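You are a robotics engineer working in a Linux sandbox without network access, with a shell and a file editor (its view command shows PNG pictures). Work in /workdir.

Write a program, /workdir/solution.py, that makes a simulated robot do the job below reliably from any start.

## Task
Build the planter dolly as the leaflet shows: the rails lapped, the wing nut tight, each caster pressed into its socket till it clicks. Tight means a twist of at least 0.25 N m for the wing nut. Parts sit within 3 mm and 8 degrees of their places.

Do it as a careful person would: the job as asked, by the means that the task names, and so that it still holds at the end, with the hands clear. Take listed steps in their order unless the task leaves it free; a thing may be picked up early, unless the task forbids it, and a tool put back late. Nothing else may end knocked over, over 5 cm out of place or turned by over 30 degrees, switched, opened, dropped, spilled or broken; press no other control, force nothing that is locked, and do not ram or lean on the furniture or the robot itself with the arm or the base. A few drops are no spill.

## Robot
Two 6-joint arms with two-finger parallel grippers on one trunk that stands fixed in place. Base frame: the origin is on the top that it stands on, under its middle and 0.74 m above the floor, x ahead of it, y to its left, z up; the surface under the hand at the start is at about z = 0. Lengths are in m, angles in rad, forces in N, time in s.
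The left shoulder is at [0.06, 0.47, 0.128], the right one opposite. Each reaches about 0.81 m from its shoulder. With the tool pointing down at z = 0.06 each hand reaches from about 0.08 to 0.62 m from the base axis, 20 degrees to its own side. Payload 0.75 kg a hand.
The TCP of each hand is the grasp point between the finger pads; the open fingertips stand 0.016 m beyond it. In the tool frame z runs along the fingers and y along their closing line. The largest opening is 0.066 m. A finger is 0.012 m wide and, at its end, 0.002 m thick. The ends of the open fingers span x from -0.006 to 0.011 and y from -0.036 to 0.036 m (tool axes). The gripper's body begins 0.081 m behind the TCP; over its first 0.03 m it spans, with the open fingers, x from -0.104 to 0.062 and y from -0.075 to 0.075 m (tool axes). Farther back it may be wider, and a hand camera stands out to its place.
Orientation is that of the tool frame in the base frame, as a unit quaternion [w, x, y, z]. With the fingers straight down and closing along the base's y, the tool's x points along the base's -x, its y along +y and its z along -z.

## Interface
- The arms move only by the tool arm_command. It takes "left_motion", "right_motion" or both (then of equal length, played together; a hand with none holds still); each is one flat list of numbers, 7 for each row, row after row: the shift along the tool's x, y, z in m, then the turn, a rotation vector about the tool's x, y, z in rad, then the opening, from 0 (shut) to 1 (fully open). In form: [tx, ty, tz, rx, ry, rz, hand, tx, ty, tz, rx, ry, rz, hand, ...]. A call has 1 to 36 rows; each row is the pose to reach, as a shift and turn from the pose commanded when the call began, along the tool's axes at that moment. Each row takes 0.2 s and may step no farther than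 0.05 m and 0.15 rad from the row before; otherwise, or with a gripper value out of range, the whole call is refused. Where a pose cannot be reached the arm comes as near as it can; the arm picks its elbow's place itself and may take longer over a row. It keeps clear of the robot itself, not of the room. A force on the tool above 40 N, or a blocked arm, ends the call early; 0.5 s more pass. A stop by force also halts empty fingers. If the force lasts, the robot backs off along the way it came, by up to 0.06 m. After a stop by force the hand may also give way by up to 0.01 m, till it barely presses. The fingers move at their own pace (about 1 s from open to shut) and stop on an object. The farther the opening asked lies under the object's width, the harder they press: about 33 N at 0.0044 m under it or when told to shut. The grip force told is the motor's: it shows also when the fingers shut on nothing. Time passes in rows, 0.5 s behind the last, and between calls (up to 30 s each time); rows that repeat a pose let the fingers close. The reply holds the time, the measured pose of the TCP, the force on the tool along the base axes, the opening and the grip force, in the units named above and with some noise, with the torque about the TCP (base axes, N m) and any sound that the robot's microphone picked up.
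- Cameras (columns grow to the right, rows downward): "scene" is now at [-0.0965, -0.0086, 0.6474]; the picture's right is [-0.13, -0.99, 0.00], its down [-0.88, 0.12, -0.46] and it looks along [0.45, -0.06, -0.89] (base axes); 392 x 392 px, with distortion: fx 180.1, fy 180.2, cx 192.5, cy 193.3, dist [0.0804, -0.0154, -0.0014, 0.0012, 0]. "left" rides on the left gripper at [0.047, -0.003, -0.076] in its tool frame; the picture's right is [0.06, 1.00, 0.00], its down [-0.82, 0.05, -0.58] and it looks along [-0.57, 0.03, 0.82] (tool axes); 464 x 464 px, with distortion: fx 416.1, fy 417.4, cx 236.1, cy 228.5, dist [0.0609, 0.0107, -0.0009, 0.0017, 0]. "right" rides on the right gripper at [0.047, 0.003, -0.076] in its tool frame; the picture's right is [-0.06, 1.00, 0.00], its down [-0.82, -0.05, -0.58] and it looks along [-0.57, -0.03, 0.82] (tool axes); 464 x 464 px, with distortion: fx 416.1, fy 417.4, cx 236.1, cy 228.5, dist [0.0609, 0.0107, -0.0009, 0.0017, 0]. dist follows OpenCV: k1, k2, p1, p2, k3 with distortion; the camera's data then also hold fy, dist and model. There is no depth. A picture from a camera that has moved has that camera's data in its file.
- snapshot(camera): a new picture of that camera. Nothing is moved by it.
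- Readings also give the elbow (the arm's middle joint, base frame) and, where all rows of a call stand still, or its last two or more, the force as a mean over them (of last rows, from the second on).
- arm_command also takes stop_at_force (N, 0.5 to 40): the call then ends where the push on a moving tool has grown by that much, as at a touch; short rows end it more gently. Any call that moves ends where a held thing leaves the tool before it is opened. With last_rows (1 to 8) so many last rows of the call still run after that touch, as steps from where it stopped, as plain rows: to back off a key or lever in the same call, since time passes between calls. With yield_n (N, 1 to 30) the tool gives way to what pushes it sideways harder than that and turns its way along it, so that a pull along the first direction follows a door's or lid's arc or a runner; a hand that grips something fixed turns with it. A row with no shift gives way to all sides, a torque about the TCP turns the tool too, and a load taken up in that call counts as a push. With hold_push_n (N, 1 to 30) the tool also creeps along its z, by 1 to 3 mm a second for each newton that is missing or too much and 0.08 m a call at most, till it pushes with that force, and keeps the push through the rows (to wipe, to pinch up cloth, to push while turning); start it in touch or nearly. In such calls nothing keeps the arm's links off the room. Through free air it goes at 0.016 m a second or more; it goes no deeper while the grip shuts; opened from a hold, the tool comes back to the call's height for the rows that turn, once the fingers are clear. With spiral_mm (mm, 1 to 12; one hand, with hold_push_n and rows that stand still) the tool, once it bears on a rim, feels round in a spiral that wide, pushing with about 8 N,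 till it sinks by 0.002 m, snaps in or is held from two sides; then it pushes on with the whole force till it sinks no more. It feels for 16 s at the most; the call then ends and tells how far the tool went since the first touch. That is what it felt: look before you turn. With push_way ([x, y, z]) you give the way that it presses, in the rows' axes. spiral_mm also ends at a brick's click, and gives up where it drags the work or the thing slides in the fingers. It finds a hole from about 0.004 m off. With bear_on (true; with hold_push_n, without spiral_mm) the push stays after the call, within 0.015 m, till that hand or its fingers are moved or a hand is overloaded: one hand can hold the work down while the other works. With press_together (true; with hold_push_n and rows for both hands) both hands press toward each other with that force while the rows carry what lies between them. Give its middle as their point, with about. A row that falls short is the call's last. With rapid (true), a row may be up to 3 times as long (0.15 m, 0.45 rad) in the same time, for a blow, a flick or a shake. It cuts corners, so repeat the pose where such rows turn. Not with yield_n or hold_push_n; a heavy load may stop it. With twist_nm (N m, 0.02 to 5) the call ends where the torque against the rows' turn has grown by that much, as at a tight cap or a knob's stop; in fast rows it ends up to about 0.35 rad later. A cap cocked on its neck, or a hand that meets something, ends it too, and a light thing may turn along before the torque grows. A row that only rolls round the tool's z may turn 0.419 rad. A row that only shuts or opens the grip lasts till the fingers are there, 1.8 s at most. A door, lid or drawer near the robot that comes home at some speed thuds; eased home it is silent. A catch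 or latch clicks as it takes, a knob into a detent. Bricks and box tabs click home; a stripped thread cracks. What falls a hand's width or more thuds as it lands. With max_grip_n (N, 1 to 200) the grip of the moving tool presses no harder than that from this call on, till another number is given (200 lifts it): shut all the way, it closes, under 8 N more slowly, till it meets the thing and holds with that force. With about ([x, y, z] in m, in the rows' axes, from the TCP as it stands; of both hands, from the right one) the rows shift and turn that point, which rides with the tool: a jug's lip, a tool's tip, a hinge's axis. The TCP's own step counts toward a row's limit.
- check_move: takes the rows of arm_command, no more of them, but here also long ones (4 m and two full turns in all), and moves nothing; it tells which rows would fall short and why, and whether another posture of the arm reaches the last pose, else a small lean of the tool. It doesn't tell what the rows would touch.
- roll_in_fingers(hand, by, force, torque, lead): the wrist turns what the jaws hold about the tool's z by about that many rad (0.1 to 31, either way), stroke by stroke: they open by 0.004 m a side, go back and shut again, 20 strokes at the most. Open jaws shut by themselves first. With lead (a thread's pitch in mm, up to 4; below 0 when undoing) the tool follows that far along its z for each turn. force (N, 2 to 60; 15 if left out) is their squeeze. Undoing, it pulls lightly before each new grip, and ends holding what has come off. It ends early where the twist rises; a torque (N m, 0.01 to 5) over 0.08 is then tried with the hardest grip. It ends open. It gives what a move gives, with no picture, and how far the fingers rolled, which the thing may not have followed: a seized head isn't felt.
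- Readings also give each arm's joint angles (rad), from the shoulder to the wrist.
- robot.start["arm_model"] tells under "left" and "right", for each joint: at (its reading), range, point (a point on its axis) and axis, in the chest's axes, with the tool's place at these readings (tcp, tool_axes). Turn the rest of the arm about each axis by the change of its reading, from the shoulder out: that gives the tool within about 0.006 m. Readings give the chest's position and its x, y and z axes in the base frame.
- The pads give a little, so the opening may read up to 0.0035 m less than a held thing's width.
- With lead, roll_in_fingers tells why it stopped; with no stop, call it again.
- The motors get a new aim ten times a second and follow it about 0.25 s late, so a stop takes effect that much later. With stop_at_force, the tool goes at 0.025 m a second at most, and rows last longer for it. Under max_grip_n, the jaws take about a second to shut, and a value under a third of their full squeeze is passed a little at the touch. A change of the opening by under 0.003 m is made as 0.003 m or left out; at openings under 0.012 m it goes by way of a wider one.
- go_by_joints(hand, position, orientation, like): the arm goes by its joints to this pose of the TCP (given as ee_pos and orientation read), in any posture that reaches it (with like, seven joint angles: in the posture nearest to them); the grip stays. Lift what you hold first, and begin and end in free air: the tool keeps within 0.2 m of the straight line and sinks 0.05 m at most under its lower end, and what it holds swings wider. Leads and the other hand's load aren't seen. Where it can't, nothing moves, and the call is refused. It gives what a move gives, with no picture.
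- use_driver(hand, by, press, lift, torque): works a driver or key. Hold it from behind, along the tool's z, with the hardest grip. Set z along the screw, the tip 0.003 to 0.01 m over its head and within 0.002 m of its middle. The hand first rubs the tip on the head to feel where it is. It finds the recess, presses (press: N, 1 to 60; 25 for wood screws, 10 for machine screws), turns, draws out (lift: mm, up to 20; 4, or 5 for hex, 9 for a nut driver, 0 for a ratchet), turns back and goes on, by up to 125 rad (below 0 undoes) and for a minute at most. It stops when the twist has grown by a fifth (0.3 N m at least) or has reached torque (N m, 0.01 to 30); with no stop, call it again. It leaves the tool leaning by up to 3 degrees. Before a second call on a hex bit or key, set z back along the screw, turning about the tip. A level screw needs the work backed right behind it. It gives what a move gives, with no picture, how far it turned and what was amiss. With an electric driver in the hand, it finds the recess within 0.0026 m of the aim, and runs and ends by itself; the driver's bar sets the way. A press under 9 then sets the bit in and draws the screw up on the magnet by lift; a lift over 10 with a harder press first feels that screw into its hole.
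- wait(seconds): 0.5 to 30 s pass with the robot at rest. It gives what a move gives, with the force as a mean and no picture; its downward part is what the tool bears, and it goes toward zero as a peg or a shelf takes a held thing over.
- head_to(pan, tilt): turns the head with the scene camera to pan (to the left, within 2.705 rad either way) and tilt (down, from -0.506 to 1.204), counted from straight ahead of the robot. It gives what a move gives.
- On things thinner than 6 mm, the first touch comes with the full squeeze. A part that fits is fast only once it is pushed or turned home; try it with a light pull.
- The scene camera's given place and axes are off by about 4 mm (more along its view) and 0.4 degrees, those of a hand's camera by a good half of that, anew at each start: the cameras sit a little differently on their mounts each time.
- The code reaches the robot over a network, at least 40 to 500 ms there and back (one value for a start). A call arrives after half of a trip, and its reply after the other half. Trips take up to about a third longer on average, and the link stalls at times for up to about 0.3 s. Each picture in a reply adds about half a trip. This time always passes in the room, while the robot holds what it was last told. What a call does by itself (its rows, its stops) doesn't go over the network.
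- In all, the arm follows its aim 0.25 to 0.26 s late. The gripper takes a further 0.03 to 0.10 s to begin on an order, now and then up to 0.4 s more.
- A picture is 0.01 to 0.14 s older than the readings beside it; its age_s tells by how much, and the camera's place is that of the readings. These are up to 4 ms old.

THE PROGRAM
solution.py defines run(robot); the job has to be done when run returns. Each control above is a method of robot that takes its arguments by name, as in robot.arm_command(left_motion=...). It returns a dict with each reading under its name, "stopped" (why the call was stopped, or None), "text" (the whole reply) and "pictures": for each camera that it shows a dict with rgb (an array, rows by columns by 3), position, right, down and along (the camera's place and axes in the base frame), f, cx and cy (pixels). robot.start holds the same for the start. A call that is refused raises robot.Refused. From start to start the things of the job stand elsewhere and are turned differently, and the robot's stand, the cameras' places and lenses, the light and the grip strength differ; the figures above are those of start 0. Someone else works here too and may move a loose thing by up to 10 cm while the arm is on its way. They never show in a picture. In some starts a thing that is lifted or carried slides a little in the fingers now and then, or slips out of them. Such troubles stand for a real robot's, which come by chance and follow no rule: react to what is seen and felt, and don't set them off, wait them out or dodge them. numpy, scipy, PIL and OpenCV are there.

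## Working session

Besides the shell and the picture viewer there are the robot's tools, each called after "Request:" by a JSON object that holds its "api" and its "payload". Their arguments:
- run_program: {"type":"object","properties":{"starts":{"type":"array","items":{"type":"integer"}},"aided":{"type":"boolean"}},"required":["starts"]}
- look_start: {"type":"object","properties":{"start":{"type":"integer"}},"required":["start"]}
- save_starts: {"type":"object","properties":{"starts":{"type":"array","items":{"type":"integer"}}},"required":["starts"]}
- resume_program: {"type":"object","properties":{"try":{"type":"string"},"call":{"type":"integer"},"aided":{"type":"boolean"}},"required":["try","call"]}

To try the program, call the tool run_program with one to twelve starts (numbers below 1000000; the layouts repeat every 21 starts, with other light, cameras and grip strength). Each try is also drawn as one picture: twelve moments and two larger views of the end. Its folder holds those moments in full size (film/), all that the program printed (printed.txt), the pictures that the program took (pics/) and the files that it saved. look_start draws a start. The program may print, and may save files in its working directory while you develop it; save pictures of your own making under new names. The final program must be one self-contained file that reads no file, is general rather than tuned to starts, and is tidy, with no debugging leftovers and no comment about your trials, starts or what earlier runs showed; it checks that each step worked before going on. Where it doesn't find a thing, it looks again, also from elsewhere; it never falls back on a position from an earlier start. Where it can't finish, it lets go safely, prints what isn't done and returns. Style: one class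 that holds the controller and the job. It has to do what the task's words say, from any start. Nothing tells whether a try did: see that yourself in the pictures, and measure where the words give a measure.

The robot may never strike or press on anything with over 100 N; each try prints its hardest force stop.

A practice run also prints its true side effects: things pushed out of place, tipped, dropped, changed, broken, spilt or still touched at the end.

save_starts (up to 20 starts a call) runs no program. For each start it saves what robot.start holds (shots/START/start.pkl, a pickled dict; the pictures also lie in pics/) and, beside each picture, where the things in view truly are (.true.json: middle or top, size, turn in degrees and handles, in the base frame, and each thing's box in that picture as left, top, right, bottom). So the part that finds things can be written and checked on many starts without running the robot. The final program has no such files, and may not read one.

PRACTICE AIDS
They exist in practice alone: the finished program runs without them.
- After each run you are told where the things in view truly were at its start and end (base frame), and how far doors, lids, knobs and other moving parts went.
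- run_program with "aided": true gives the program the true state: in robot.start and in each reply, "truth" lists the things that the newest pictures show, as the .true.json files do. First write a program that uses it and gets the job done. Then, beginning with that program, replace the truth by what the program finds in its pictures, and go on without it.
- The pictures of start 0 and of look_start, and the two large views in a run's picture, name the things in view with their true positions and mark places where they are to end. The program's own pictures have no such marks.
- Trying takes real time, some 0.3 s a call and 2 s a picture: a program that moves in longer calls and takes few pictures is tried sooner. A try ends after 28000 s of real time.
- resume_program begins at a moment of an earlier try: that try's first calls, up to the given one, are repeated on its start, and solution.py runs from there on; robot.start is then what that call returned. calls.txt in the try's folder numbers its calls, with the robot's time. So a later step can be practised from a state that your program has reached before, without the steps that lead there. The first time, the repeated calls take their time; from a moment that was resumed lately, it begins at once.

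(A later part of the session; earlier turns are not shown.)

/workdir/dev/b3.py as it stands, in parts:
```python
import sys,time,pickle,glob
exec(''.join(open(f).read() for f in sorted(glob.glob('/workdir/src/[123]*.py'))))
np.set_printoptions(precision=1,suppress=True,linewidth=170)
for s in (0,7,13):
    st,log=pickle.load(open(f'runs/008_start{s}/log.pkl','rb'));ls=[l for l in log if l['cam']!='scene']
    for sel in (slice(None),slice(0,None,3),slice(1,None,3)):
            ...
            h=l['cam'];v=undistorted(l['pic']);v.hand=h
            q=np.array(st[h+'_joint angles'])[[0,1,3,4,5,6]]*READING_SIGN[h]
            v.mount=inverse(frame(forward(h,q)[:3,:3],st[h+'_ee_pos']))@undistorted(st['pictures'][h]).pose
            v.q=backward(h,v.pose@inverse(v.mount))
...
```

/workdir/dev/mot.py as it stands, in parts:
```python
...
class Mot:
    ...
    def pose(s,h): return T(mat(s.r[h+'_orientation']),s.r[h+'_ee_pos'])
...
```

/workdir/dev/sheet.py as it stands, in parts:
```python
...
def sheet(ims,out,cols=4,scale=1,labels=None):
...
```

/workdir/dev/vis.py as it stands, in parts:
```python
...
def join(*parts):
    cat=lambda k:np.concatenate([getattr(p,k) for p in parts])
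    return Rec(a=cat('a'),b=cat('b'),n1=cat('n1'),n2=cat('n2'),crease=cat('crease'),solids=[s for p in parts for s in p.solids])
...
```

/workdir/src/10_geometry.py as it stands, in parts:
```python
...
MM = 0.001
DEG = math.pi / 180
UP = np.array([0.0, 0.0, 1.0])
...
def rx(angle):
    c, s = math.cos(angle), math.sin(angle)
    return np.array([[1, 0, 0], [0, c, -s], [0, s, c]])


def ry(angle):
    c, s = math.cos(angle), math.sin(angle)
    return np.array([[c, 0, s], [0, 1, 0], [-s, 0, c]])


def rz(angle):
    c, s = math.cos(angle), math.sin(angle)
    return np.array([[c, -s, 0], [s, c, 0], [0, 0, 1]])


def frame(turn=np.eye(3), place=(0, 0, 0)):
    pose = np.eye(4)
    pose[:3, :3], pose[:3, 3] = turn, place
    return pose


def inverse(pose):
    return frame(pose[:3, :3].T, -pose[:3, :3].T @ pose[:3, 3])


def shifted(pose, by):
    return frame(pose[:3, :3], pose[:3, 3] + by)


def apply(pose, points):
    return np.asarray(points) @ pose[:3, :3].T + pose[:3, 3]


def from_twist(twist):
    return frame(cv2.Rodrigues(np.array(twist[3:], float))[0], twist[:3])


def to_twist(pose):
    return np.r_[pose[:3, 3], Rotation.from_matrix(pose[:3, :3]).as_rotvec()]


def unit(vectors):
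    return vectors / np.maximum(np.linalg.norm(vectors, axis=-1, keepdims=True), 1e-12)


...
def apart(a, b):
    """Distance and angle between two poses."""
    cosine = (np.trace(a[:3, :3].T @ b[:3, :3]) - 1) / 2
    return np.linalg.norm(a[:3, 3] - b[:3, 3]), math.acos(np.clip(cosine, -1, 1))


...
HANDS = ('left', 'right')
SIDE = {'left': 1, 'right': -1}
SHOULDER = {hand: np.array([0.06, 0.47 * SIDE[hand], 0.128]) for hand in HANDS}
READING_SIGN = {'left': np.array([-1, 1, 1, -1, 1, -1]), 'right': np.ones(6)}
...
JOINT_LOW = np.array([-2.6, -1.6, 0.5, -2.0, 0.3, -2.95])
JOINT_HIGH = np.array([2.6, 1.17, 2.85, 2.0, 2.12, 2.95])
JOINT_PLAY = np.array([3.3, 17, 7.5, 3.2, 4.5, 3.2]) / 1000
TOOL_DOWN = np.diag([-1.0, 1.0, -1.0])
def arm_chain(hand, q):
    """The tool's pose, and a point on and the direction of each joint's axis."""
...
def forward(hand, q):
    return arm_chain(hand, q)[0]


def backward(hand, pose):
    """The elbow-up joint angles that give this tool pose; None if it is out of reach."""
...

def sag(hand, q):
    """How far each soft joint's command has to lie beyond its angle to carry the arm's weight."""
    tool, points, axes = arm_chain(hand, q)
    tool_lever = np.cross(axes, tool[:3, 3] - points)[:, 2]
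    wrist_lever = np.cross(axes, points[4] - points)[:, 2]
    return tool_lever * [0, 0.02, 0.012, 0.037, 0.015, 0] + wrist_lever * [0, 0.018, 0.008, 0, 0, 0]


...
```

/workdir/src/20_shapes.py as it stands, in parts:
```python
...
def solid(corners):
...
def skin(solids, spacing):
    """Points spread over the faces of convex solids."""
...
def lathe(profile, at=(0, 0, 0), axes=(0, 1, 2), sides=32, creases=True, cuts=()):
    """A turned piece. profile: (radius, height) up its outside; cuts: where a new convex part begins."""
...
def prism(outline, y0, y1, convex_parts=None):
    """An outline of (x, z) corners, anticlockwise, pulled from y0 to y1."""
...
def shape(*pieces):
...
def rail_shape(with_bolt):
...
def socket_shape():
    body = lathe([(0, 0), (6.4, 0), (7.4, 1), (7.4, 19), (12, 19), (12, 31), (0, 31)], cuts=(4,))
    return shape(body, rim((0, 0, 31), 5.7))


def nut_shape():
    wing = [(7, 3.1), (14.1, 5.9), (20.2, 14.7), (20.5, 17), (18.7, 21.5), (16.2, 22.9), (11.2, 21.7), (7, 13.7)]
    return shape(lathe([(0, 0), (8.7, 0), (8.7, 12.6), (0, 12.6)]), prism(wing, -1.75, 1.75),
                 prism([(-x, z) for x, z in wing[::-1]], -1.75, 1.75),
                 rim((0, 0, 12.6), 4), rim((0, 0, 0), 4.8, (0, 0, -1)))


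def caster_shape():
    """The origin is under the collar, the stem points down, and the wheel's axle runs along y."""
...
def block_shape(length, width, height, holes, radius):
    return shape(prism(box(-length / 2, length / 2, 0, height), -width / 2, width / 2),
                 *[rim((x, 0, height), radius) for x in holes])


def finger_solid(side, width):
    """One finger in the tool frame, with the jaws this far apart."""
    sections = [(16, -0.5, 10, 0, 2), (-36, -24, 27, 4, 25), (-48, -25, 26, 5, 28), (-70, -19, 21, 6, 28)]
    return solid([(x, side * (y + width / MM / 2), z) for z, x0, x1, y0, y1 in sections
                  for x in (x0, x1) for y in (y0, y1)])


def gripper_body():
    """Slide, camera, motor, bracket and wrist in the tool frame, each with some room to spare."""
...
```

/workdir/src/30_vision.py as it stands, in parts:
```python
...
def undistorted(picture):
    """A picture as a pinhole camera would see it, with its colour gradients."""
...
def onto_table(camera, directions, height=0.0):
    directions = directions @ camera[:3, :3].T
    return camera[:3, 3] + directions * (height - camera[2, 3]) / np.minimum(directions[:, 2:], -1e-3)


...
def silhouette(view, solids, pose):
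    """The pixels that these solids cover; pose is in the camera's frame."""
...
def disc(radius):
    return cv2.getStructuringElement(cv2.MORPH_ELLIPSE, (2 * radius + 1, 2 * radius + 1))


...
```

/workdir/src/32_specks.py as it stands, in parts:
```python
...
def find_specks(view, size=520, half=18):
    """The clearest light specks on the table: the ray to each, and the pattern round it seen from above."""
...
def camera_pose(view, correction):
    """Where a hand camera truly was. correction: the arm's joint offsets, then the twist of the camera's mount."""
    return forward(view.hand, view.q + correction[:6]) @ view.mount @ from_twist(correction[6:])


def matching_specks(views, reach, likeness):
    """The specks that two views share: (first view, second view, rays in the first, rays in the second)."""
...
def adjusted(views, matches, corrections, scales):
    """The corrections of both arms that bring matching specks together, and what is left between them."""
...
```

```bash
cd /workdir; cat > dev/b4.py <<'E'
import sys,time,pickle,glob
exec(''.join(open(f).read() for f in sorted(glob.glob('/workdir/src/[123]*.py'))))
from scipy.optimize import least_squares
np.set_printoptions(precision=1,suppress=True,linewidth=190)
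for s in (0,7,13):
    st,log=pickle.load(open(f'runs/008_start{s}/log.pkl','rb'));ls=[l for l in log if l['cam']!='scene']
    views=[]
    for l in ls:
        h=l['cam'];v=undistorted(l['pic']);v.hand=h
        q=np.array(st[h+'_joint angles'])[[0,1,3,4,5,6]]*READING_SIGN[h]
        v.mount=inverse(frame(forward(h,q)[:3,:3],st[h+'_ee_pos']))@undistorted(st['pictures'][h]).pose
        v.q=backward(h,v.pose@inverse(v.mount));v.dir=l['dir']
        M,P,X=arm_chain(h,v.q);v.lev=np.cross(X,M[:3,3]-M[:3,2]*0.125-M[:3,0]*0.025-P)[:,2]
        v.free&=cv2.dilate(silhouette(v,[finger_solid(k,.066) for k in (-1,1)],inverse(v.mount)),disc(10))==0
        views.append(v)
    cor={h:np.zeros(12) for h in HANDS}
    for reach,like,scales in ((.09,.6,(.03,.02,.012,.008,.005,.003,.002)),(.006,.65,(.002,.0015,.001,.001))):
        for v in views: v.pose=camera_pose(v,cor[v.hand]);v.specks=find_specks(v)
        m=matching_specks(views,reach,like);cor,miss=adjusted(views,m,cor,scales)
    m=[x for x in m if len(x[2])>=15]
    for feats in ([],['flex'],['lash'],['dir'],['gain'],['sin','cos'],['flex','lash'],['flex','lash','dir','gain'],['lens']):
        n=12+6*len(feats)
        def res(x):
            cams=[];k=[]
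            for v in views:
                c=x[n*HANDS.index(v.hand):][:n];F={'flex':v.lev/np.array([1,.4,.3,.07,.07,.025]),'lash':np.tanh(v.lev/.004),'dir':v.dir,'gain':v.q-[0,0,1.5,0,1.5,0],'sin':np.sin(v.q),'cos':np.cos(v.q),'lens':0}
                d=c[:12].copy()
                for i,f in enumerate(feats): d[:6]+=c[12+6*i:18+6*i]*F[f]
                cams.append(camera_pose(v,d));k.append(c[12:15] if 'lens' in feats else np.zeros(3))
            L=lambda a,k:np.c_[a[:,:2]*(1+k[:2]+k[2]*(a[:,:2]**2).sum(1,keepdims=True)),a[:,2]]
            out=[np.median((onto_table(cams[i],L(a,k[i]))-onto_table(cams[j],L(b,k[j])))[:,:2],axis=0) if 0 else ((onto_table(cams[i],L(a,k[i]))-onto_table(cams[j],L(b,k[j])))[:,:2]).mean(0) for i,j,a,b in m]
            return np.r_[np.ravel(out)/.001,x/np.tile(np.r_[CALIBRATION_SPREAD,[.02]*(n-12)],2)]
        x0=np.concatenate([np.r_[cor[h],np.zeros(n-12)] for h in HANDS])
        r=least_squares(res,x0,x_scale=.01,max_nfev=3)
        e=r.fun[:-2*n];print(s,len(m),feats,'rms',e.std().round(2),*([r.x[12:n]*1000,r.x[n+12:]*1000] if len(feats) in (1,) else []))
E
python dev/b4.py
```

```text
0 606 [] rms 0.54
0 606 ['flex'] rms 0.49 [-0.  -0.  12.9  1.2 -3.5  3.6] [-0.  -3.5  9.2  0.1 -0.5 -7.3]
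0 606 ['lash'] rms 0.53 [ 0.   0.3 -1.8  0.2 -0.   1.2] [ 0.  -1.4  0.5  0.1  0.2 -1.7]
0 606 ['dir'] rms 0.48 [ 0.1  0.2  0.   0.4 -0.2  0.1] [-0.5 -0.2 -0.3  0.3  0.3 -0.1]
0 606 ['gain'] rms 0.46 [-0.7 -4.8 -4.5  1.3 -1.6 -0.3] [-4.4 -4.  -6.2  0.2 -1.4 -0.4]
0 606 ['sin', 'cos'] rms 0.4
0 606 ['flex', 'lash'] rms 0.48
0 606 ['flex', 'lash', 'dir', 'gain'] rms 0.33
0 606 ['lens'] rms 0.53 [ -2.3   0.9 -30.   -0.    0.   -0. ] [-0.   1.9  3.4  0.   0.   0. ]
7 564 [] rms 0.41
7 564 ['flex'] rms 0.37 [ 0.  -1.   4.9 -2.  -1.2 -0.6] [-0.   2.3 -3.5 -0.8  1.3  0.1]
7 564 ['lash'] rms 0.39 [-0.  -5.6  2.9  0.2  0.   0.3] [ 0.  -0.4  2.1 -0.4  0.2 -0.1]
7 564 ['dir'] rms 0.36 [-0.4 -0.3 -0.   0.1  0.2  0.1] [-0.1 -0.4  0.2  0.1 -0.1 -0.2]
7 564 ['gain'] rms 0.37 [-0.4  0.3 -0.9 -2.4 -1.9 -0.2] [ 0.5 -2.5 -1.4 -1.7 -1.9  0. ]
7 564 ['sin', 'cos'] rms 0.34
7 564 ['flex', 'lash'] rms 0.36
7 564 ['flex', 'lash', 'dir', 'gain'] rms 0.3
7 564 ['lens'] rms 0.4 [-3.5 -4.2 -0.3  0.   0.  -0. ] [-6.2 -4.5 10.7  0.   0.   0. ]
13 680 [] rms 0.33
13 680 ['flex'] rms 0.28 [-0.   1.8 -2.   1.9  0.9  1.6] [ 0.   3.5  2.2 -1.4 -2.3  5.8]
13 680 ['lash'] rms 0.32 [ 0.   0.   3.6  0.1 -0.1  0.4] [ 0.  -0.   1.2 -0.1 -0.1  1.3]
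13 680 ['dir'] rms 0.32 [ 0.   0.1 -0.  -0.1  0.2 -0.4] [-0.  -0.2 -0.   0.1  0.1 -0.2]
13 680 ['gain'] rms 0.28 [ 0.2  0.8  1.7  1.5  1.3 -0. ] [ 1.2 -1.1  1.3 -1.  -0.3 -0.1]
13 680 ['sin', 'cos'] rms 0.25
13 680 ['flex', 'lash'] rms 0.27
13 680 ['flex', 'lash', 'dir', 'gain'] rms 0.25
13 680 ['lens'] rms 0.32 [ 0.4 -0.6  2.7 -0.   0.  -0. ] [-2.1 -3.4 12.1  0.   0.   0. ]
```

```bash
cd /workdir; python - <<'E'
import pickle,numpy as np
for s in range(0,20,1):
    st=pickle.load(open(f'shots/{s}/start.pkl','rb'))
    print(s,st['left_ee_pos'],st['right_ee_pos'],st['left_joint angles'][4:],st['right_joint angles'][4:],st['chest position'])
E
python - <<'E'
import re
p='/workdir/src/10_geometry.py';s=open(p).read()
s=s.replace('''def sag(hand, q):''','''def nearby_joints(hand, q, pose):
    """The joint angles that give a pose very near to that of q."""
    tool, points, axes = arm_chain(hand, q)
    slope = np.c_[np.cross(axes, tool[:3, 3] - points), axes].T
    miss = np.r_[pose[:3, 3] - tool[:3, 3], to_twist(pose @ inverse(tool))[3:]]
    return q + np.linalg.lstsq(slope, miss, rcond=1e-3)[0]


def sag(hand, q):''')
open(p,'w').write(s)
E
cat > src/22_kinds.py <<'E'
# ---------------------------------------------------------------- the things on the table

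def resting(turn, height):
    return frame(turn, (0, 0, height * MM))


def kind(name, model, colour=None, count=0, rests=(np.eye(4),), symmetry=2):
    """rests: the ways it lies on a level top; symmetry: how many turns about the vertical leave it looking the same."""
    return Record(name=name, shape=model, colour=colour, count=count, rests=rests, symmetry=symmetry)


TABLE, GREY, WOOD, ORANGE = range(4)
RAIL_TOP, HOLE_SPAN, BOLT_TOP = 26 * MM, 125 * MM, 40 * MM
SOCKET_NECK, SOCKET_HEIGHT, STEM_LENGTH = 19 * MM, 31 * MM, 25.4 * MM

BOLT_RAIL = kind('bolt rail', rail_shape(with_bolt=True), WOOD, 1)
CROSS_RAIL = kind('cross rail', rail_shape(with_bolt=False), WOOD, 1)
SOCKET_BLOCK = kind('socket block', block_shape(199, 44, 26, (-75, -25, 25, 75), 7.75), WOOD, 1)
CASTER_BLOCK = kind('caster block', block_shape(141, 70, 36, (-49, 49), 4.3), WOOD, 2)
SOCKET = kind('socket', socket_shape(), ORANGE, 4)
NUT = kind('wing nut', nut_shape(), GREY, 1, (resting(rx(90 * DEG), 8.7), np.eye(4)), 1)
CASTER = kind('caster', caster_shape(), GREY, 4, (resting(rx(90 * DEG), 12.8), resting(rx(-90 * DEG), 12.8)), 1)
LEAFLET = kind('leaflet', shape(prism([(0, 0), (193, 0), (165, 265), (150, 265)], -210, 210)), GREY, 1)
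MAST = kind('camera mast', shape(lathe([(0, 0), (65, 0), (65, 30), (40, 30), (40, 700), (0, 700)], sides=12, cuts=(3,))))
ARM_BASE = kind('arm base', shape(lathe([(0, 0), (110, 0), (110, 25), (70, 25), (70, 170), (0, 170)], sides=12, cuts=(3,))))
UNSEEN = kind('unseen things', shape(prism([(-200, 0), (850, 0), (850, 350), (620, 350), (500, 80), (-200, 80)], -900, 900,
                                           [box(-200, 850, 0, 80), [(500, 80), (850, 80), (850, 350), (620, 350)]])))


def thing(of_kind, pose):
    return Record(kind=of_kind, pose=pose, fixed=False)


def middle_of(item):
    return apply(item.pose, item.kind.shape.middle)


# ---------------------------------------------------------------- height maps

MAP_ORIGIN, MAP_CELL, MAP_SIZE = np.array([-0.2, -0.9]), 2 * MM, (525, 900)


def cell_of(points):
    cells = np.rint((points[..., :2] - MAP_ORIGIN) / MAP_CELL).astype(int)
    return cells[..., 0].clip(0, MAP_SIZE[0] - 1), cells[..., 1].clip(0, MAP_SIZE[1] - 1)


def height_map(things):
    """The height of the highest thing over each cell of the table."""
    heights = np.zeros(MAP_SIZE, np.float32)
    for item in things:
        for part in item.kind.shape.solids:
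            corners = apply(item.pose, part.corners)
            (x0, x1), (y0, y1) = cell_of(np.array([corners.min(0), corners.max(0)]))
            places = np.dstack(np.mgrid[x0:x1 + 1, y0:y1 + 1]) * MAP_CELL + MAP_ORIGIN
            normals = part.planes[:, :3] @ item.pose[:3, :3].T
            room = normals @ item.pose[:3, 3] - part.planes[:, 3] + 0.7 * MM * np.hypot(*normals[:, :2].T)
            level = (room - places @ normals[:, :2].T) / np.where(np.abs(normals[:, 2]) < 1e-6, 1e-6, normals[:, 2])
            roofs = normals[:, 2] > -1e-6
            top, bottom = level[..., roofs].min(2), level[..., ~roofs].max(2)
            patch = heights[x0:x1 + 1, y0:y1 + 1]
            np.maximum(patch, np.where(top > bottom, top, 0), out=patch)
    return heights


def widened(heights, margin):
    return cv2.dilate(heights, disc(round(margin / MAP_CELL)))


def headroom(heights, points):
    """How far the lowest of these points stays over what is under it."""
    return (points[..., 2] - heights[cell_of(points)]).min(-1)


E
cat > src/50_motion.py <<'E'
class DollyBuilder:
    """The robot's controller, its picture of the table, and the job."""

    def __init__(self, robot):
        self.robot = robot
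        self.arms = {hand: Record(play=np.zeros(6), opening=1.0, correction=np.zeros(12), held=None, grip=None)
                     for hand in HANDS}
        self.read(robot.start)
        for hand, arm in self.arms.items():
            arm.mount = inverse(forward(hand, arm.q)) @ undistorted(robot.start['pictures'][hand]).pose
        self.robot_parts = [thing(MAST, np.eye(4))]
        self.robot_parts += [thing(ARM_BASE, frame(place=SHOULDER[hand] * [1, 1, 0])) for hand in HANDS]
        self.things = [thing(UNSEEN, np.eye(4))]

    # ------------------------------------------------------------ moving

    def read(self, reply):
        self.reply = reply
        for hand, arm in self.arms.items():
            q = np.delete(reply[f'{hand}_joint angles'], 2) * READING_SIGN[hand]
            arm.q = nearby_joints(hand, q, frame(forward(hand, q)[:3, :3], reply[f'{hand}_ee_pos']))
            arm.width = reply[f'{hand}_width']
        return reply

    def tool(self, hand, q=None):
        """The tool's true pose, now or at these joint readings."""
        arm = self.arms[hand]
        return forward(hand, (arm.q if q is None else q) + arm.correction[:6])

    def joints(self, hand, pose, spare=0.0):
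        """The joint readings at which the tool truly has this pose; None if that is out of range."""
        q = backward(hand, pose)
        if q is None:
            return None
        q -= self.arms[hand].correction[:6]
        return q if (q > JOINT_LOW + spare).all() and (q < JOINT_HIGH - spare).all() else None

    def send(self, hand, poses, **options):
        """Plays rows that are given as poses in the frame of the commanded tool."""
        arm = self.arms[hand]
        rows = [float(value) for pose in poses for value in (*to_twist(pose), arm.opening)]
        return self.read(self.robot.arm_command(**{f'{hand}_motion': rows}, **options))

    def follow(self, hand, path, stride=0.035, slack=1.0, **options):
        """Moves through joint waypoints, leading each joint by its sag and its friction. False if it was stopped."""
        arm = self.arms[hand]
        q, command = arm.q, arm.q + sag(hand, arm.q) + arm.play
        origin, steps, play = command, [], arm.play
        for goal in path:
            ahead = np.where(np.abs(goal - q) > 0.001, JOINT_PLAY * np.sign(goal - q), play if steps else 0)
            ahead = play + (ahead - play) * slack
            start, end = q + sag(hand, q) + ahead, goal + sag(hand, goal) + ahead
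            if np.abs(start - command).max() > 0.004:
                steps.append((start, q))
            count = row_count(hand, start, end, stride)
            steps += [(start + (end - start) * k / count, q + (goal - q) * k / count) for k in range(1, count + 1)]
            q, command, play = goal, end, ahead
        for first in range(0, len(steps), 36):
            chunk, into = steps[first:first + 36], inverse(forward(hand, origin))
            before = steps[max(first + len(chunk) - 3, 0)][1] if len(steps) > 3 else arm.q
            self.send(hand, [into @ forward(hand, row) for row, _ in chunk], **options)
            origin = chunk[-1][0]
            if self.reply['stopped']:
                arm.play = np.zeros(6)
                return False
        moved = np.abs(arm.q - before) > 0.0015
        arm.play = np.where(moved & ((arm.q - before) * (q - before) > 0), JOINT_PLAY * np.sign(q - before),
                            np.clip(origin - arm.q - sag(hand, arm.q), -JOINT_PLAY, JOINT_PLAY))
        return True

    def line(self, hand, start, end, step=0.012):
        """Joint waypoints along a straight line between two tool poses; None if it leaves the arm's range."""
        twist = to_twist(inverse(start) @ end)
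        count = math.ceil(max(np.linalg.norm(twist[:3]) / step, np.linalg.norm(twist[3:]) / 0.1, 1))
        path = [self.joints(hand, start @ from_twist(twist * k / count), -0.04) for k in range(1, count + 1)]
        return None if any(q is None for q in path) else path

    def glide(self, hand, pose, **options):
        path = self.line(hand, self.tool(hand), pose)
        if path is None:
            raise RuntimeError(f'the {hand} arm cannot move straight there')
        return self.follow(hand, path, **options)

    def settle(self, hand, pose, tolerance=0.6 * MM, tries=4):
        """Takes out what is left between the tool and this pose."""
        for _ in range(tries):
            miss = self.tool(hand)[:3, 3] - pose[:3, 3]
            if np.linalg.norm(miss * [1, 1, 0.5]) < tolerance:
                break
            self.glide(hand, pose, slack=0.85)

    def set_opening(self, hand, opening, **options):
        self.arms[hand].opening = opening
        return self.send(hand, [np.eye(4)], **options)

    def terrain(self, without=()):
        return height_map([item for item in self.things + self.robot_parts
                           if not any(item is other for other in [*without, *(a.held for a in self.arms.values())])])

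    def moving_points(self, hand):
        """Points on the gripper and on what it holds, in the tool frame."""
        arm = self.arms[hand]
        points = gripper_points(arm.width)
        return np.r_[points, apply(arm.grip, arm.held.kind.shape.skin)] if arm.held else points

    def raised(self, hand, q, level, points):
        """Waypoints that lift the tool till its lowest point is at this level, drawing it in where the reach ends."""
        pose = self.tool(hand, q)
        rise = level - apply(pose, points)[:, 2].min()
        if rise < 3 * MM:
            return [q]
        inward = unit((SHOULDER[hand] - pose[:3, 3]) * [1, 1, 0])
        for pull in (0, 0.1, 0.25, 0.5, -0.25):
            path = self.line(hand, pose, shifted(pose, rise * (UP + pull * inward)), 0.03)
            if path:
                return [q, *path]
        return None

    def route(self, hand, goal, heights):
        """The lowest way to these joint angles that stays well clear of everything; None if there is none."""
        points, wide = self.moving_points(hand), widened(heights, 14 * MM)
        for level in (0.05, 0.08, 0.12, 0.16, 0.22):
            up, down = (self.raised(hand, q, level, points) for q in (self.arms[hand].q, goal))
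            if up and down:
                count = 2 * row_count(hand, up[-1], down[-1], 0.03)
                across = np.linspace(up[-1], down[-1], count + 1)
                if all(headroom(wide, apply(self.tool(hand, q), points)) > 14 * MM for q in across):
                    return up[1:] + down[::-1]
        return None

    def travel(self, hand, goal):
        """Brings the arm to these joint angles through free air, with the other arm out of the way."""
        for other in HANDS:
            if other != hand and self.tool(other)[1, 3] * SIDE[other] < 0.5:
                self.park(other)
        self.go(hand, goal)

    def go(self, hand, goal):
        heights = self.terrain()
        path = self.route(hand, goal, heights)
        if path is None:
            middle = self.joints(hand, frame(TOOL_DOWN, (0.28, 0.25 * SIDE[hand], 0.22)))
            detour = self.route(hand, middle, heights)
            path = detour and self.follow(hand, detour) and self.route(hand, goal, heights)
        if not path:
            raise RuntimeError(f'no free way for the {hand} arm')
        if not self.follow(hand, path):
            raise RuntimeError(f'the {hand} arm was stopped: {self.reply["stopped"]}')

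    def park(self, hand):
        self.go(hand, self.joints(hand, frame(rz(0.6 * SIDE[hand]) @ TOOL_DOWN, (0.28, 0.62 * SIDE[hand], 0.24))))

E
cat > src/40_helpers.py <<'E'
# ---------------------------------------------------------------- the gripper's room

GRIPPER_BODY = gripper_body()
BODY_POINTS = skin(GRIPPER_BODY, 20 * MM)
SHUT_FINGER_POINTS = skin([finger_solid(1, 0)], 6 * MM)
BALL = solid(40 * unit(np.array([d for d in itertools.product((-1, 0, 1), repeat=3) if any(d)], float)) * 1.4)


def gripper_points(width):
    finger = SHUT_FINGER_POINTS + [0, width / 2, 0]
    return np.r_[finger, finger * [1, -1, 1], BODY_POINTS]


def row_count(hand, start, end, stride):
    """How many rows a move between two sets of joint angles takes."""
    poses = [forward(hand, q) for q in np.linspace(start, end, 7)]
    distance, angle = np.max([apart(a, b) for a, b in itertools.pairwise(poses)], axis=0) * 6
    return max(1, math.ceil(max(distance / stride, angle / 0.135)))


E
cat > src/60_look.py <<'E'
    # ------------------------------------------------------------ looking

    def look(self, hand):
        """A picture from this hand's camera, with the fingers and both arms masked out."""
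        arm = self.arms[hand]
        view = undistorted(self.robot.snapshot(camera=hand)['pictures'][hand])
        view.hand, view.mount = hand, arm.mount
        view.q = nearby_joints(hand, arm.q, view.pose @ inverse(arm.mount))
        view.pose = camera_pose(view, arm.correction)
        view.tool = self.tool(hand, view.q)
        into = inverse(view.pose)
        fingers = silhouette(view, [finger_solid(side, arm.width) for side in (-1, 1)], into @ view.tool)
        covered = cv2.dilate(fingers, disc(4 if arm.correction.any() else 12))
        for other, state in self.arms.items():
            shoulder, _, elbow, wrist = arm_chain(other, state.q)[1][:4]
            links = [*np.linspace(shoulder, elbow, 8), *np.linspace(elbow, wrist, 8)[:3 if other == hand else 8]]
            for point in links:
                if apply(into, point)[2] > 0.08:
                    covered |= silhouette(view, [BALL], into @ frame(place=point))
            if other != hand and apply(into, self.tool(other)[:3, 3])[2] > 0.05:
                parts = GRIPPER_BODY + [finger_solid(side, state.width) for side in (-1, 1)]
                covered |= silhouette(view, parts, into @ self.tool(other))
        view.free &= covered == 0
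        return view

    def viewpoints(self, hand, target, distances, leans, aim=(0, -0.08, 1)):
        """Joint angles from which the hand's camera looks at the target, at these slants and from all round."""
        arm = self.arms[hand]
        mount = arm.mount @ from_twist(arm.correction[6:])
        sight = mount[:3, :3] @ unit(np.array(aim, float))
        found = []
        for distance, lean, yaw in itertools.product(distances, leans, np.arange(24) * 15 * DEG):
            turn = rz(yaw) @ ry(math.atan2(-sight[0], sight[2]) - lean) @ TOOL_DOWN
            q = self.joints(hand, frame(turn, target - turn @ (sight * distance + mount[:3, 3])), 0.08)
            if q is not None:
                found.append(q)
        return found

    def free_poses(self, hand, candidates):
        """Those of these joint angles at which the gripper has plenty of room."""
        wide, points = widened(self.terrain(), 20 * MM), self.moving_points(hand)
        return (q for q in candidates if headroom(wide, apply(self.tool(hand, q), points)) > 20 * MM)

    def scan(self, slant=0):
        """Pictures of the whole table, with the wrists turned a different way for each."""
        views = []
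        for hand in HANDS:
            spots = [(0.46, 0.56), (0.28, 0.58), (0.17, 0.62), (0.14, 0.3), (0.3, 0.34), (0.48, 0.33),
                     (0.48, 0.09), (0.3, 0.1), (0.15, 0.1), (0.32, -0.06)]
            for k, (x, y) in enumerate(spots):
                wish = np.array([0.4, -0.4, 0])[(k + slant) % 3], np.array([0, 1.5, 2.6, -1.5])[(k + slant) % 4]
                options = self.viewpoints(hand, np.array([x, y * SIDE[hand], 0]), (0.4, 0.35), (0, 12 * DEG, 24 * DEG))
                options.sort(key=lambda q: 2 * abs(q[3] - wish[0]) + abs(q[5] - wish[1] * SIDE[hand]))
                q = next(self.free_poses(hand, options), None)
                if q is not None:
                    self.travel(hand, q)
                    views.append(self.look(hand))
        return views

    def calibrate(self, views):
        """Finds each arm's joint offsets and camera mount, and puts the views where they truly were."""
        corrections = {hand: arm.correction for hand, arm in self.arms.items()}
        for reach, likeness, scales in ((0.09, 0.6, (30, 20, 12, 8, 5, 3, 2)), (0.006, 0.6, (2, 1.5, 1.5))):
            for view in views:
                view.specks = find_specks(view)
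            matches = matching_specks(views, reach, likeness)
            if not matches:
                return False
            corrections, misses = adjusted(views, matches, corrections, np.array(scales) * MM)
            for view in views:
                view.pose = camera_pose(view, corrections[view.hand])
        for hand, arm in self.arms.items():
            arm.correction = corrections[hand]
        return (misses < 2 * MM).sum() > 300

E
cat > dev/hook.py <<'E'
import glob,pickle,time,os
def load(extra=''):
    g={'__name__':'sol'}
    src=''.join(open(f).read() for f in sorted(glob.glob('/workdir/src/*.py')))
    open('/workdir/tmp/all.py','w').write(src)
    exec(compile(src,'/workdir/tmp/all.py','exec'),g);return g
def slim(v):
    from types import SimpleNamespace as R
    return R(**{k:x for k,x in vars(v).items() if k in('rgb','f','centre','pinhole','pose','free','hand','mount','q','tool')})
E
cat > solution.py <<'E'
import sys,time,pickle; sys.path.insert(0,'/workdir/dev')
import hook; globals().update(hook.load())
def run(robot):
    b=DollyBuilder(robot);t=time.process_time()
    views=b.scan();print(len(views),'cpu',time.process_time()-t,b.reply['time_s'])
    print(b.calibrate(views),'cpu',time.process_time()-t)
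    pickle.dump((robot.start['truth'],[hook.slim(v) for v in views],{h:a.correction for h,a in b.arms.items()}),open('log.pkl','wb'))
E
python -c "
import sys,time;sys.path.insert(0,'dev');import hook;t=time.time();g=hook.load();print(time.time()-t,len(g['BODY_POINTS']),len(g['SHUT_FINGER_POINTS']))"
```

```text
0 [0.3504, 0.0518, 0.2174] [0.2709, -0.2287, 0.3146] [0.002, 1.852, 0.962] [0.0, 1.859, 0.852] [0.0, -0.0001, 0.1281]
1 [0.3969, 0.4696, 0.285] [0.3132, -0.3856, 0.2889] [-0.002, 1.761, 0.002] [-0.002, 1.763, 0.321] [-0.0001, -0.0001, 0.1281]
2 [0.3701, 0.1945, 0.2187] [0.3428, -0.088, 0.2176] [0.002, 1.606, 0.724] [0.002, 1.728, 0.93] [-0.0, 0.0001, 0.128]
3 [0.3434, 0.0874, 0.2177] [0.3266, -0.1378, 0.2588] [0.0, 1.731, 0.932] [0.0, 1.766, 0.894] [0.0001, 0.0, 0.1281]
4 [0.3524, 0.0406, 0.2163] [0.2697, -0.2297, 0.3248] [0.0, 1.913, 0.97] [0.002, 1.895, 0.852] [-0.0001, -0.0001, 0.128]
5 [0.2784, 0.0829, 0.2742] [0.3703, -0.2501, 0.2189] [0.0, 1.868, 1.056] [0.002, 1.571, 0.613] [-0.0001, -0.0, 0.1279]
6 [0.3957, 0.4704, 0.2046] [0.3753, -0.4629, 0.3021] [0.002, 1.491, -0.003] [-0.002, 1.812, 0.021] [-0.0, 0.0001, 0.1279]
7 [0.3496, 0.0597, 0.2169] [0.3367, -0.2487, 0.2655] [0.0, 1.82, 0.955] [0.0, 1.707, 0.672] [0.0, -0.0001, 0.1279]
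8 [0.3444, 0.0847, 0.218] [0.4203, -0.3782, 0.2486] [0.0, 1.735, 0.934] [0.0, 1.663, 0.246] [-0.0, -0.0001, 0.1279]
9 [0.3704, 0.1938, 0.2178] [0.338, -0.1067, 0.2178] [0.002, 1.611, 0.724] [0.0, 1.681, 0.915] [0.0, 0.0001, 0.1279]
10 [0.2997, 0.2923, 0.3469] [0.3527, -0.028, 0.216] [0.0, 1.969, 0.635] [0.0, 2.053, 0.984] [-0.0001, 0.0002, 0.1281]
11 [0.3578, 0.3398, 0.2502] [0.353, -0.0334, 0.2175] [0.0, 1.637, 0.41] [0.002, 1.974, 0.977] [-0.0001, 0.0, 0.1281]
12 [0.3293, 0.2582, 0.2195] [0.349, -0.061, 0.2166] [0.0, 1.543, 0.663] [-0.002, 1.813, 0.955] [0.0002, 0.0, 0.128]
13 [0.3304, 0.1295, 0.2646] [0.3275, -0.1336, 0.2177] [0.0, 1.808, 0.899] [0.002, 1.63, 0.897] [-0.0, 0.0002, 0.128]
14 [0.3409, 0.0964, 0.2171] [0.2836, -0.2125, 0.3086] [0.0, 1.709, 0.923] [0.002, 1.848, 0.853] [0.0, 0.0002, 0.128]
15 [0.2899, 0.0073, 0.2172] [0.2715, -0.2279, 0.3196] [0.0, 1.894, 1.107] [0.0, 1.876, 0.852] [-0.0, -0.0, 0.1278]
16 [0.3096, 0.1731, 0.2595] [0.3429, -0.0891, 0.2175] [0.0, 1.716, 0.871] [0.0, 1.726, 0.93] [0.0, -0.0001, 0.128]
17 [0.3447, 0.2379, 0.2439] [0.3278, -0.1332, 0.2184] [0.0, 1.639, 0.684] [-0.002, 1.632, 0.899] [-0.0, -0.0002, 0.1279]
18 [0.3196, 0.1528, 0.2181] [0.3267, -0.136, 0.2182] [0.0, 1.602, 0.881] [0.0, 1.627, 0.895] [0.0001, -0.0, 0.1281]
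19 [0.3337, 0.1191, 0.218] [0.3087, -0.1734, 0.2451] [0.0, 1.656, 0.908] [0.0, 1.663, 0.871] [0.0002, 0.0, 0.1279]
1.3709702491760254 610 579
```

Request:
{"api": "run_program", "payload": {"starts": [0,10], "aided": true}}

```text
start 0: the program ran to its end; ended at 92 s after 43 calls; force stops 0; side effects: none; picture: runs/009_start0/film.png
truly, at the start (base frame, m): bolt rail middle [0.341, -0.106, 0.02], turned 89.0 degrees; cross rail middle [0.108, 0.145, 0.013], turned -89.0 degrees; caster socket middle [0.491, 0.0, 0.016], turned -178.0 degrees; caster socket middle [0.212, 0.246, 0.016], turned 173.0 degrees; caster socket middle [0.377, 0.341, 0.016], turned -5.0 degrees; caster socket middle [0.29, 0.005, 0.016], turned -105.0 degrees; wing nut middle [0.145, -0.063, 0.009], turned 42.0 degrees; stem caster middle [0.445, -0.238, 0.013], turned 138.0 degrees; stem caster middle [0.255, -0.09, 0.013], turned -168.0 degrees; stem caster middle [0.402, -0.243, 0.013], turned -20.0 degrees; stem caster middle [0.401, -0.59, 0.013], turned 159.0 degrees; socket block middle [0.28, 0.125, 0.013], turned -90.0 degrees; caster block middle [0.337, -0.4, 0.018], turned -67.0 degrees; caster block middle [0.215, -0.415, 0.018], turned -90.0 degrees; leaflet middle [0.648, -0.276, 0.133], turned -85.0 degrees
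truly, at the end (base frame, m): bolt rail middle [0.341, -0.106, 0.02], turned 89.0 degrees; cross rail middle [0.108, 0.145, 0.013], turned -89.0 degrees; caster socket middle [0.491, 0.0, 0.016], turned -178.0 degrees; caster socket middle [0.212, 0.246, 0.016], turned 173.0 degrees; caster socket middle [0.377, 0.341, 0.016], turned -5.0 degrees; caster socket middle [0.29, 0.005, 0.016], turned -105.0 degrees; wing nut middle [0.145, -0.063, 0.009], turned 42.0 degrees; stem caster middle [0.445, -0.238, 0.013], turned 138.0 degrees; stem caster middle [0.255, -0.09, 0.013], turned -168.0 degrees; stem caster middle [0.402, -0.243, 0.013], turned -20.0 degrees; socket block middle [0.28, 0.125, 0.013], turned -90.0 degrees
20 cpu 3.69137441 91.7
True cpu 5.5449954990000005

start 10: the program ran to its end; ended at 98 s after 42 calls; force stops 0; side effects: none; picture: runs/009_start10/film.png
truly, at the start (base frame, m): bolt rail middle [0.381, 0.036, 0.02], turned -19.0 degrees; cross rail middle [0.41, 0.311, 0.013], turned 77.0 degrees; caster socket middle [0.088, 0.212, 0.016], turned -178.0 degrees; caster socket middle [0.183, 0.104, 0.016], turned -18.0 degrees; caster socket middle [0.16, 0.222, 0.016], turned 106.0 degrees; caster socket middle [0.217, 0.375, 0.016], turned 59.0 degrees; wing nut middle [0.194, 0.319, 0.009], turned -150.0 degrees; stem caster middle [0.289, -0.11, 0.013], turned -166.0 degrees; stem caster middle [0.111, 0.031, 0.013], turned 159.0 degrees; stem caster middle [0.428, -0.109, 0.013], turned -149.0 degrees; stem caster middle [0.522, -0.279, 0.013], turned 128.0 degrees; caster block middle [0.32, -0.255, 0.018], turned -90.0 degrees; caster block middle [0.215, -0.215, 0.018], turned -90.0 degrees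; socket block middle [0.28, 0.325, 0.013], turned -90.0 degrees; leaflet middle [0.705, -0.024, 0.133], turned -90.0 degrees
truly, at the end (base frame, m): bolt rail middle [0.381, 0.036, 0.02], turned -19.0 degrees; cross rail middle [0.41, 0.311, 0.013], turned 77.0 degrees; caster socket middle [0.088, 0.212, 0.016], turned -178.0 degrees; caster socket middle [0.183, 0.104, 0.016], turned -18.0 degrees; caster socket middle [0.16, 0.222, 0.016], turned 106.0 degrees; caster socket middle [0.217, 0.375, 0.016], turned 59.0 degrees; wing nut middle [0.194, 0.319, 0.009], turned -150.0 degrees; stem caster middle [0.289, -0.11, 0.013], turned -166.0 degrees; stem caster middle [0.111, 0.031, 0.013], turned 159.0 degrees; stem caster middle [0.428, -0.109, 0.013], turned -149.0 degrees; stem caster middle [0.522, -0.279, 0.013], turned 128.0 degrees; socket block middle [0.28, 0.325, 0.013], turned -90.0 degrees; caster block middle [0.215, -0.215, 0.018], turned -90.0 degrees; caster block middle [0.32, -0.255, 0.018], turned -90.0 degrees; leaflet middle [0.705, -0.024, 0.133], turned -90.0 degrees
20 cpu 3.3653075379999997 97.9
True cpu 5.262400157
```

```bash
cd /workdir; cat > dev/b5.py <<'E'
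import sys,pickle;sys.path.insert(0,'/workdir/dev');import hook;globals().update(hook.load());from sheet import sheet
tr,views,cor=pickle.load(open(sys.argv[1]+'/log.pkl','rb'))
ims=[]
for v in views:
    im=v.rgb.copy();im[~v.free]=im[~v.free]//2+np.array([0,60,0],np.uint8);ims.append(im)
sheet(ims,'tmp/a.png',5,0.62)
print({h:(c*1000).round(1) for h,c in cor.items()})
E
python dev/b5.py runs/009_start10
```

```text
{'left': array([-15.4,   5.8,  -7.3,  41.3,  -1.9, -52.4,   0.6,  -0.3,  -2.2,
        -5.4,  -4. ,  -3.3]), 'right': array([ 3.4, -3.2, -2.5, -8.7, -3.4,  2.4, -1. ,  0.2,  3.6,  1.9, -1.1,
       -0.5])}
```

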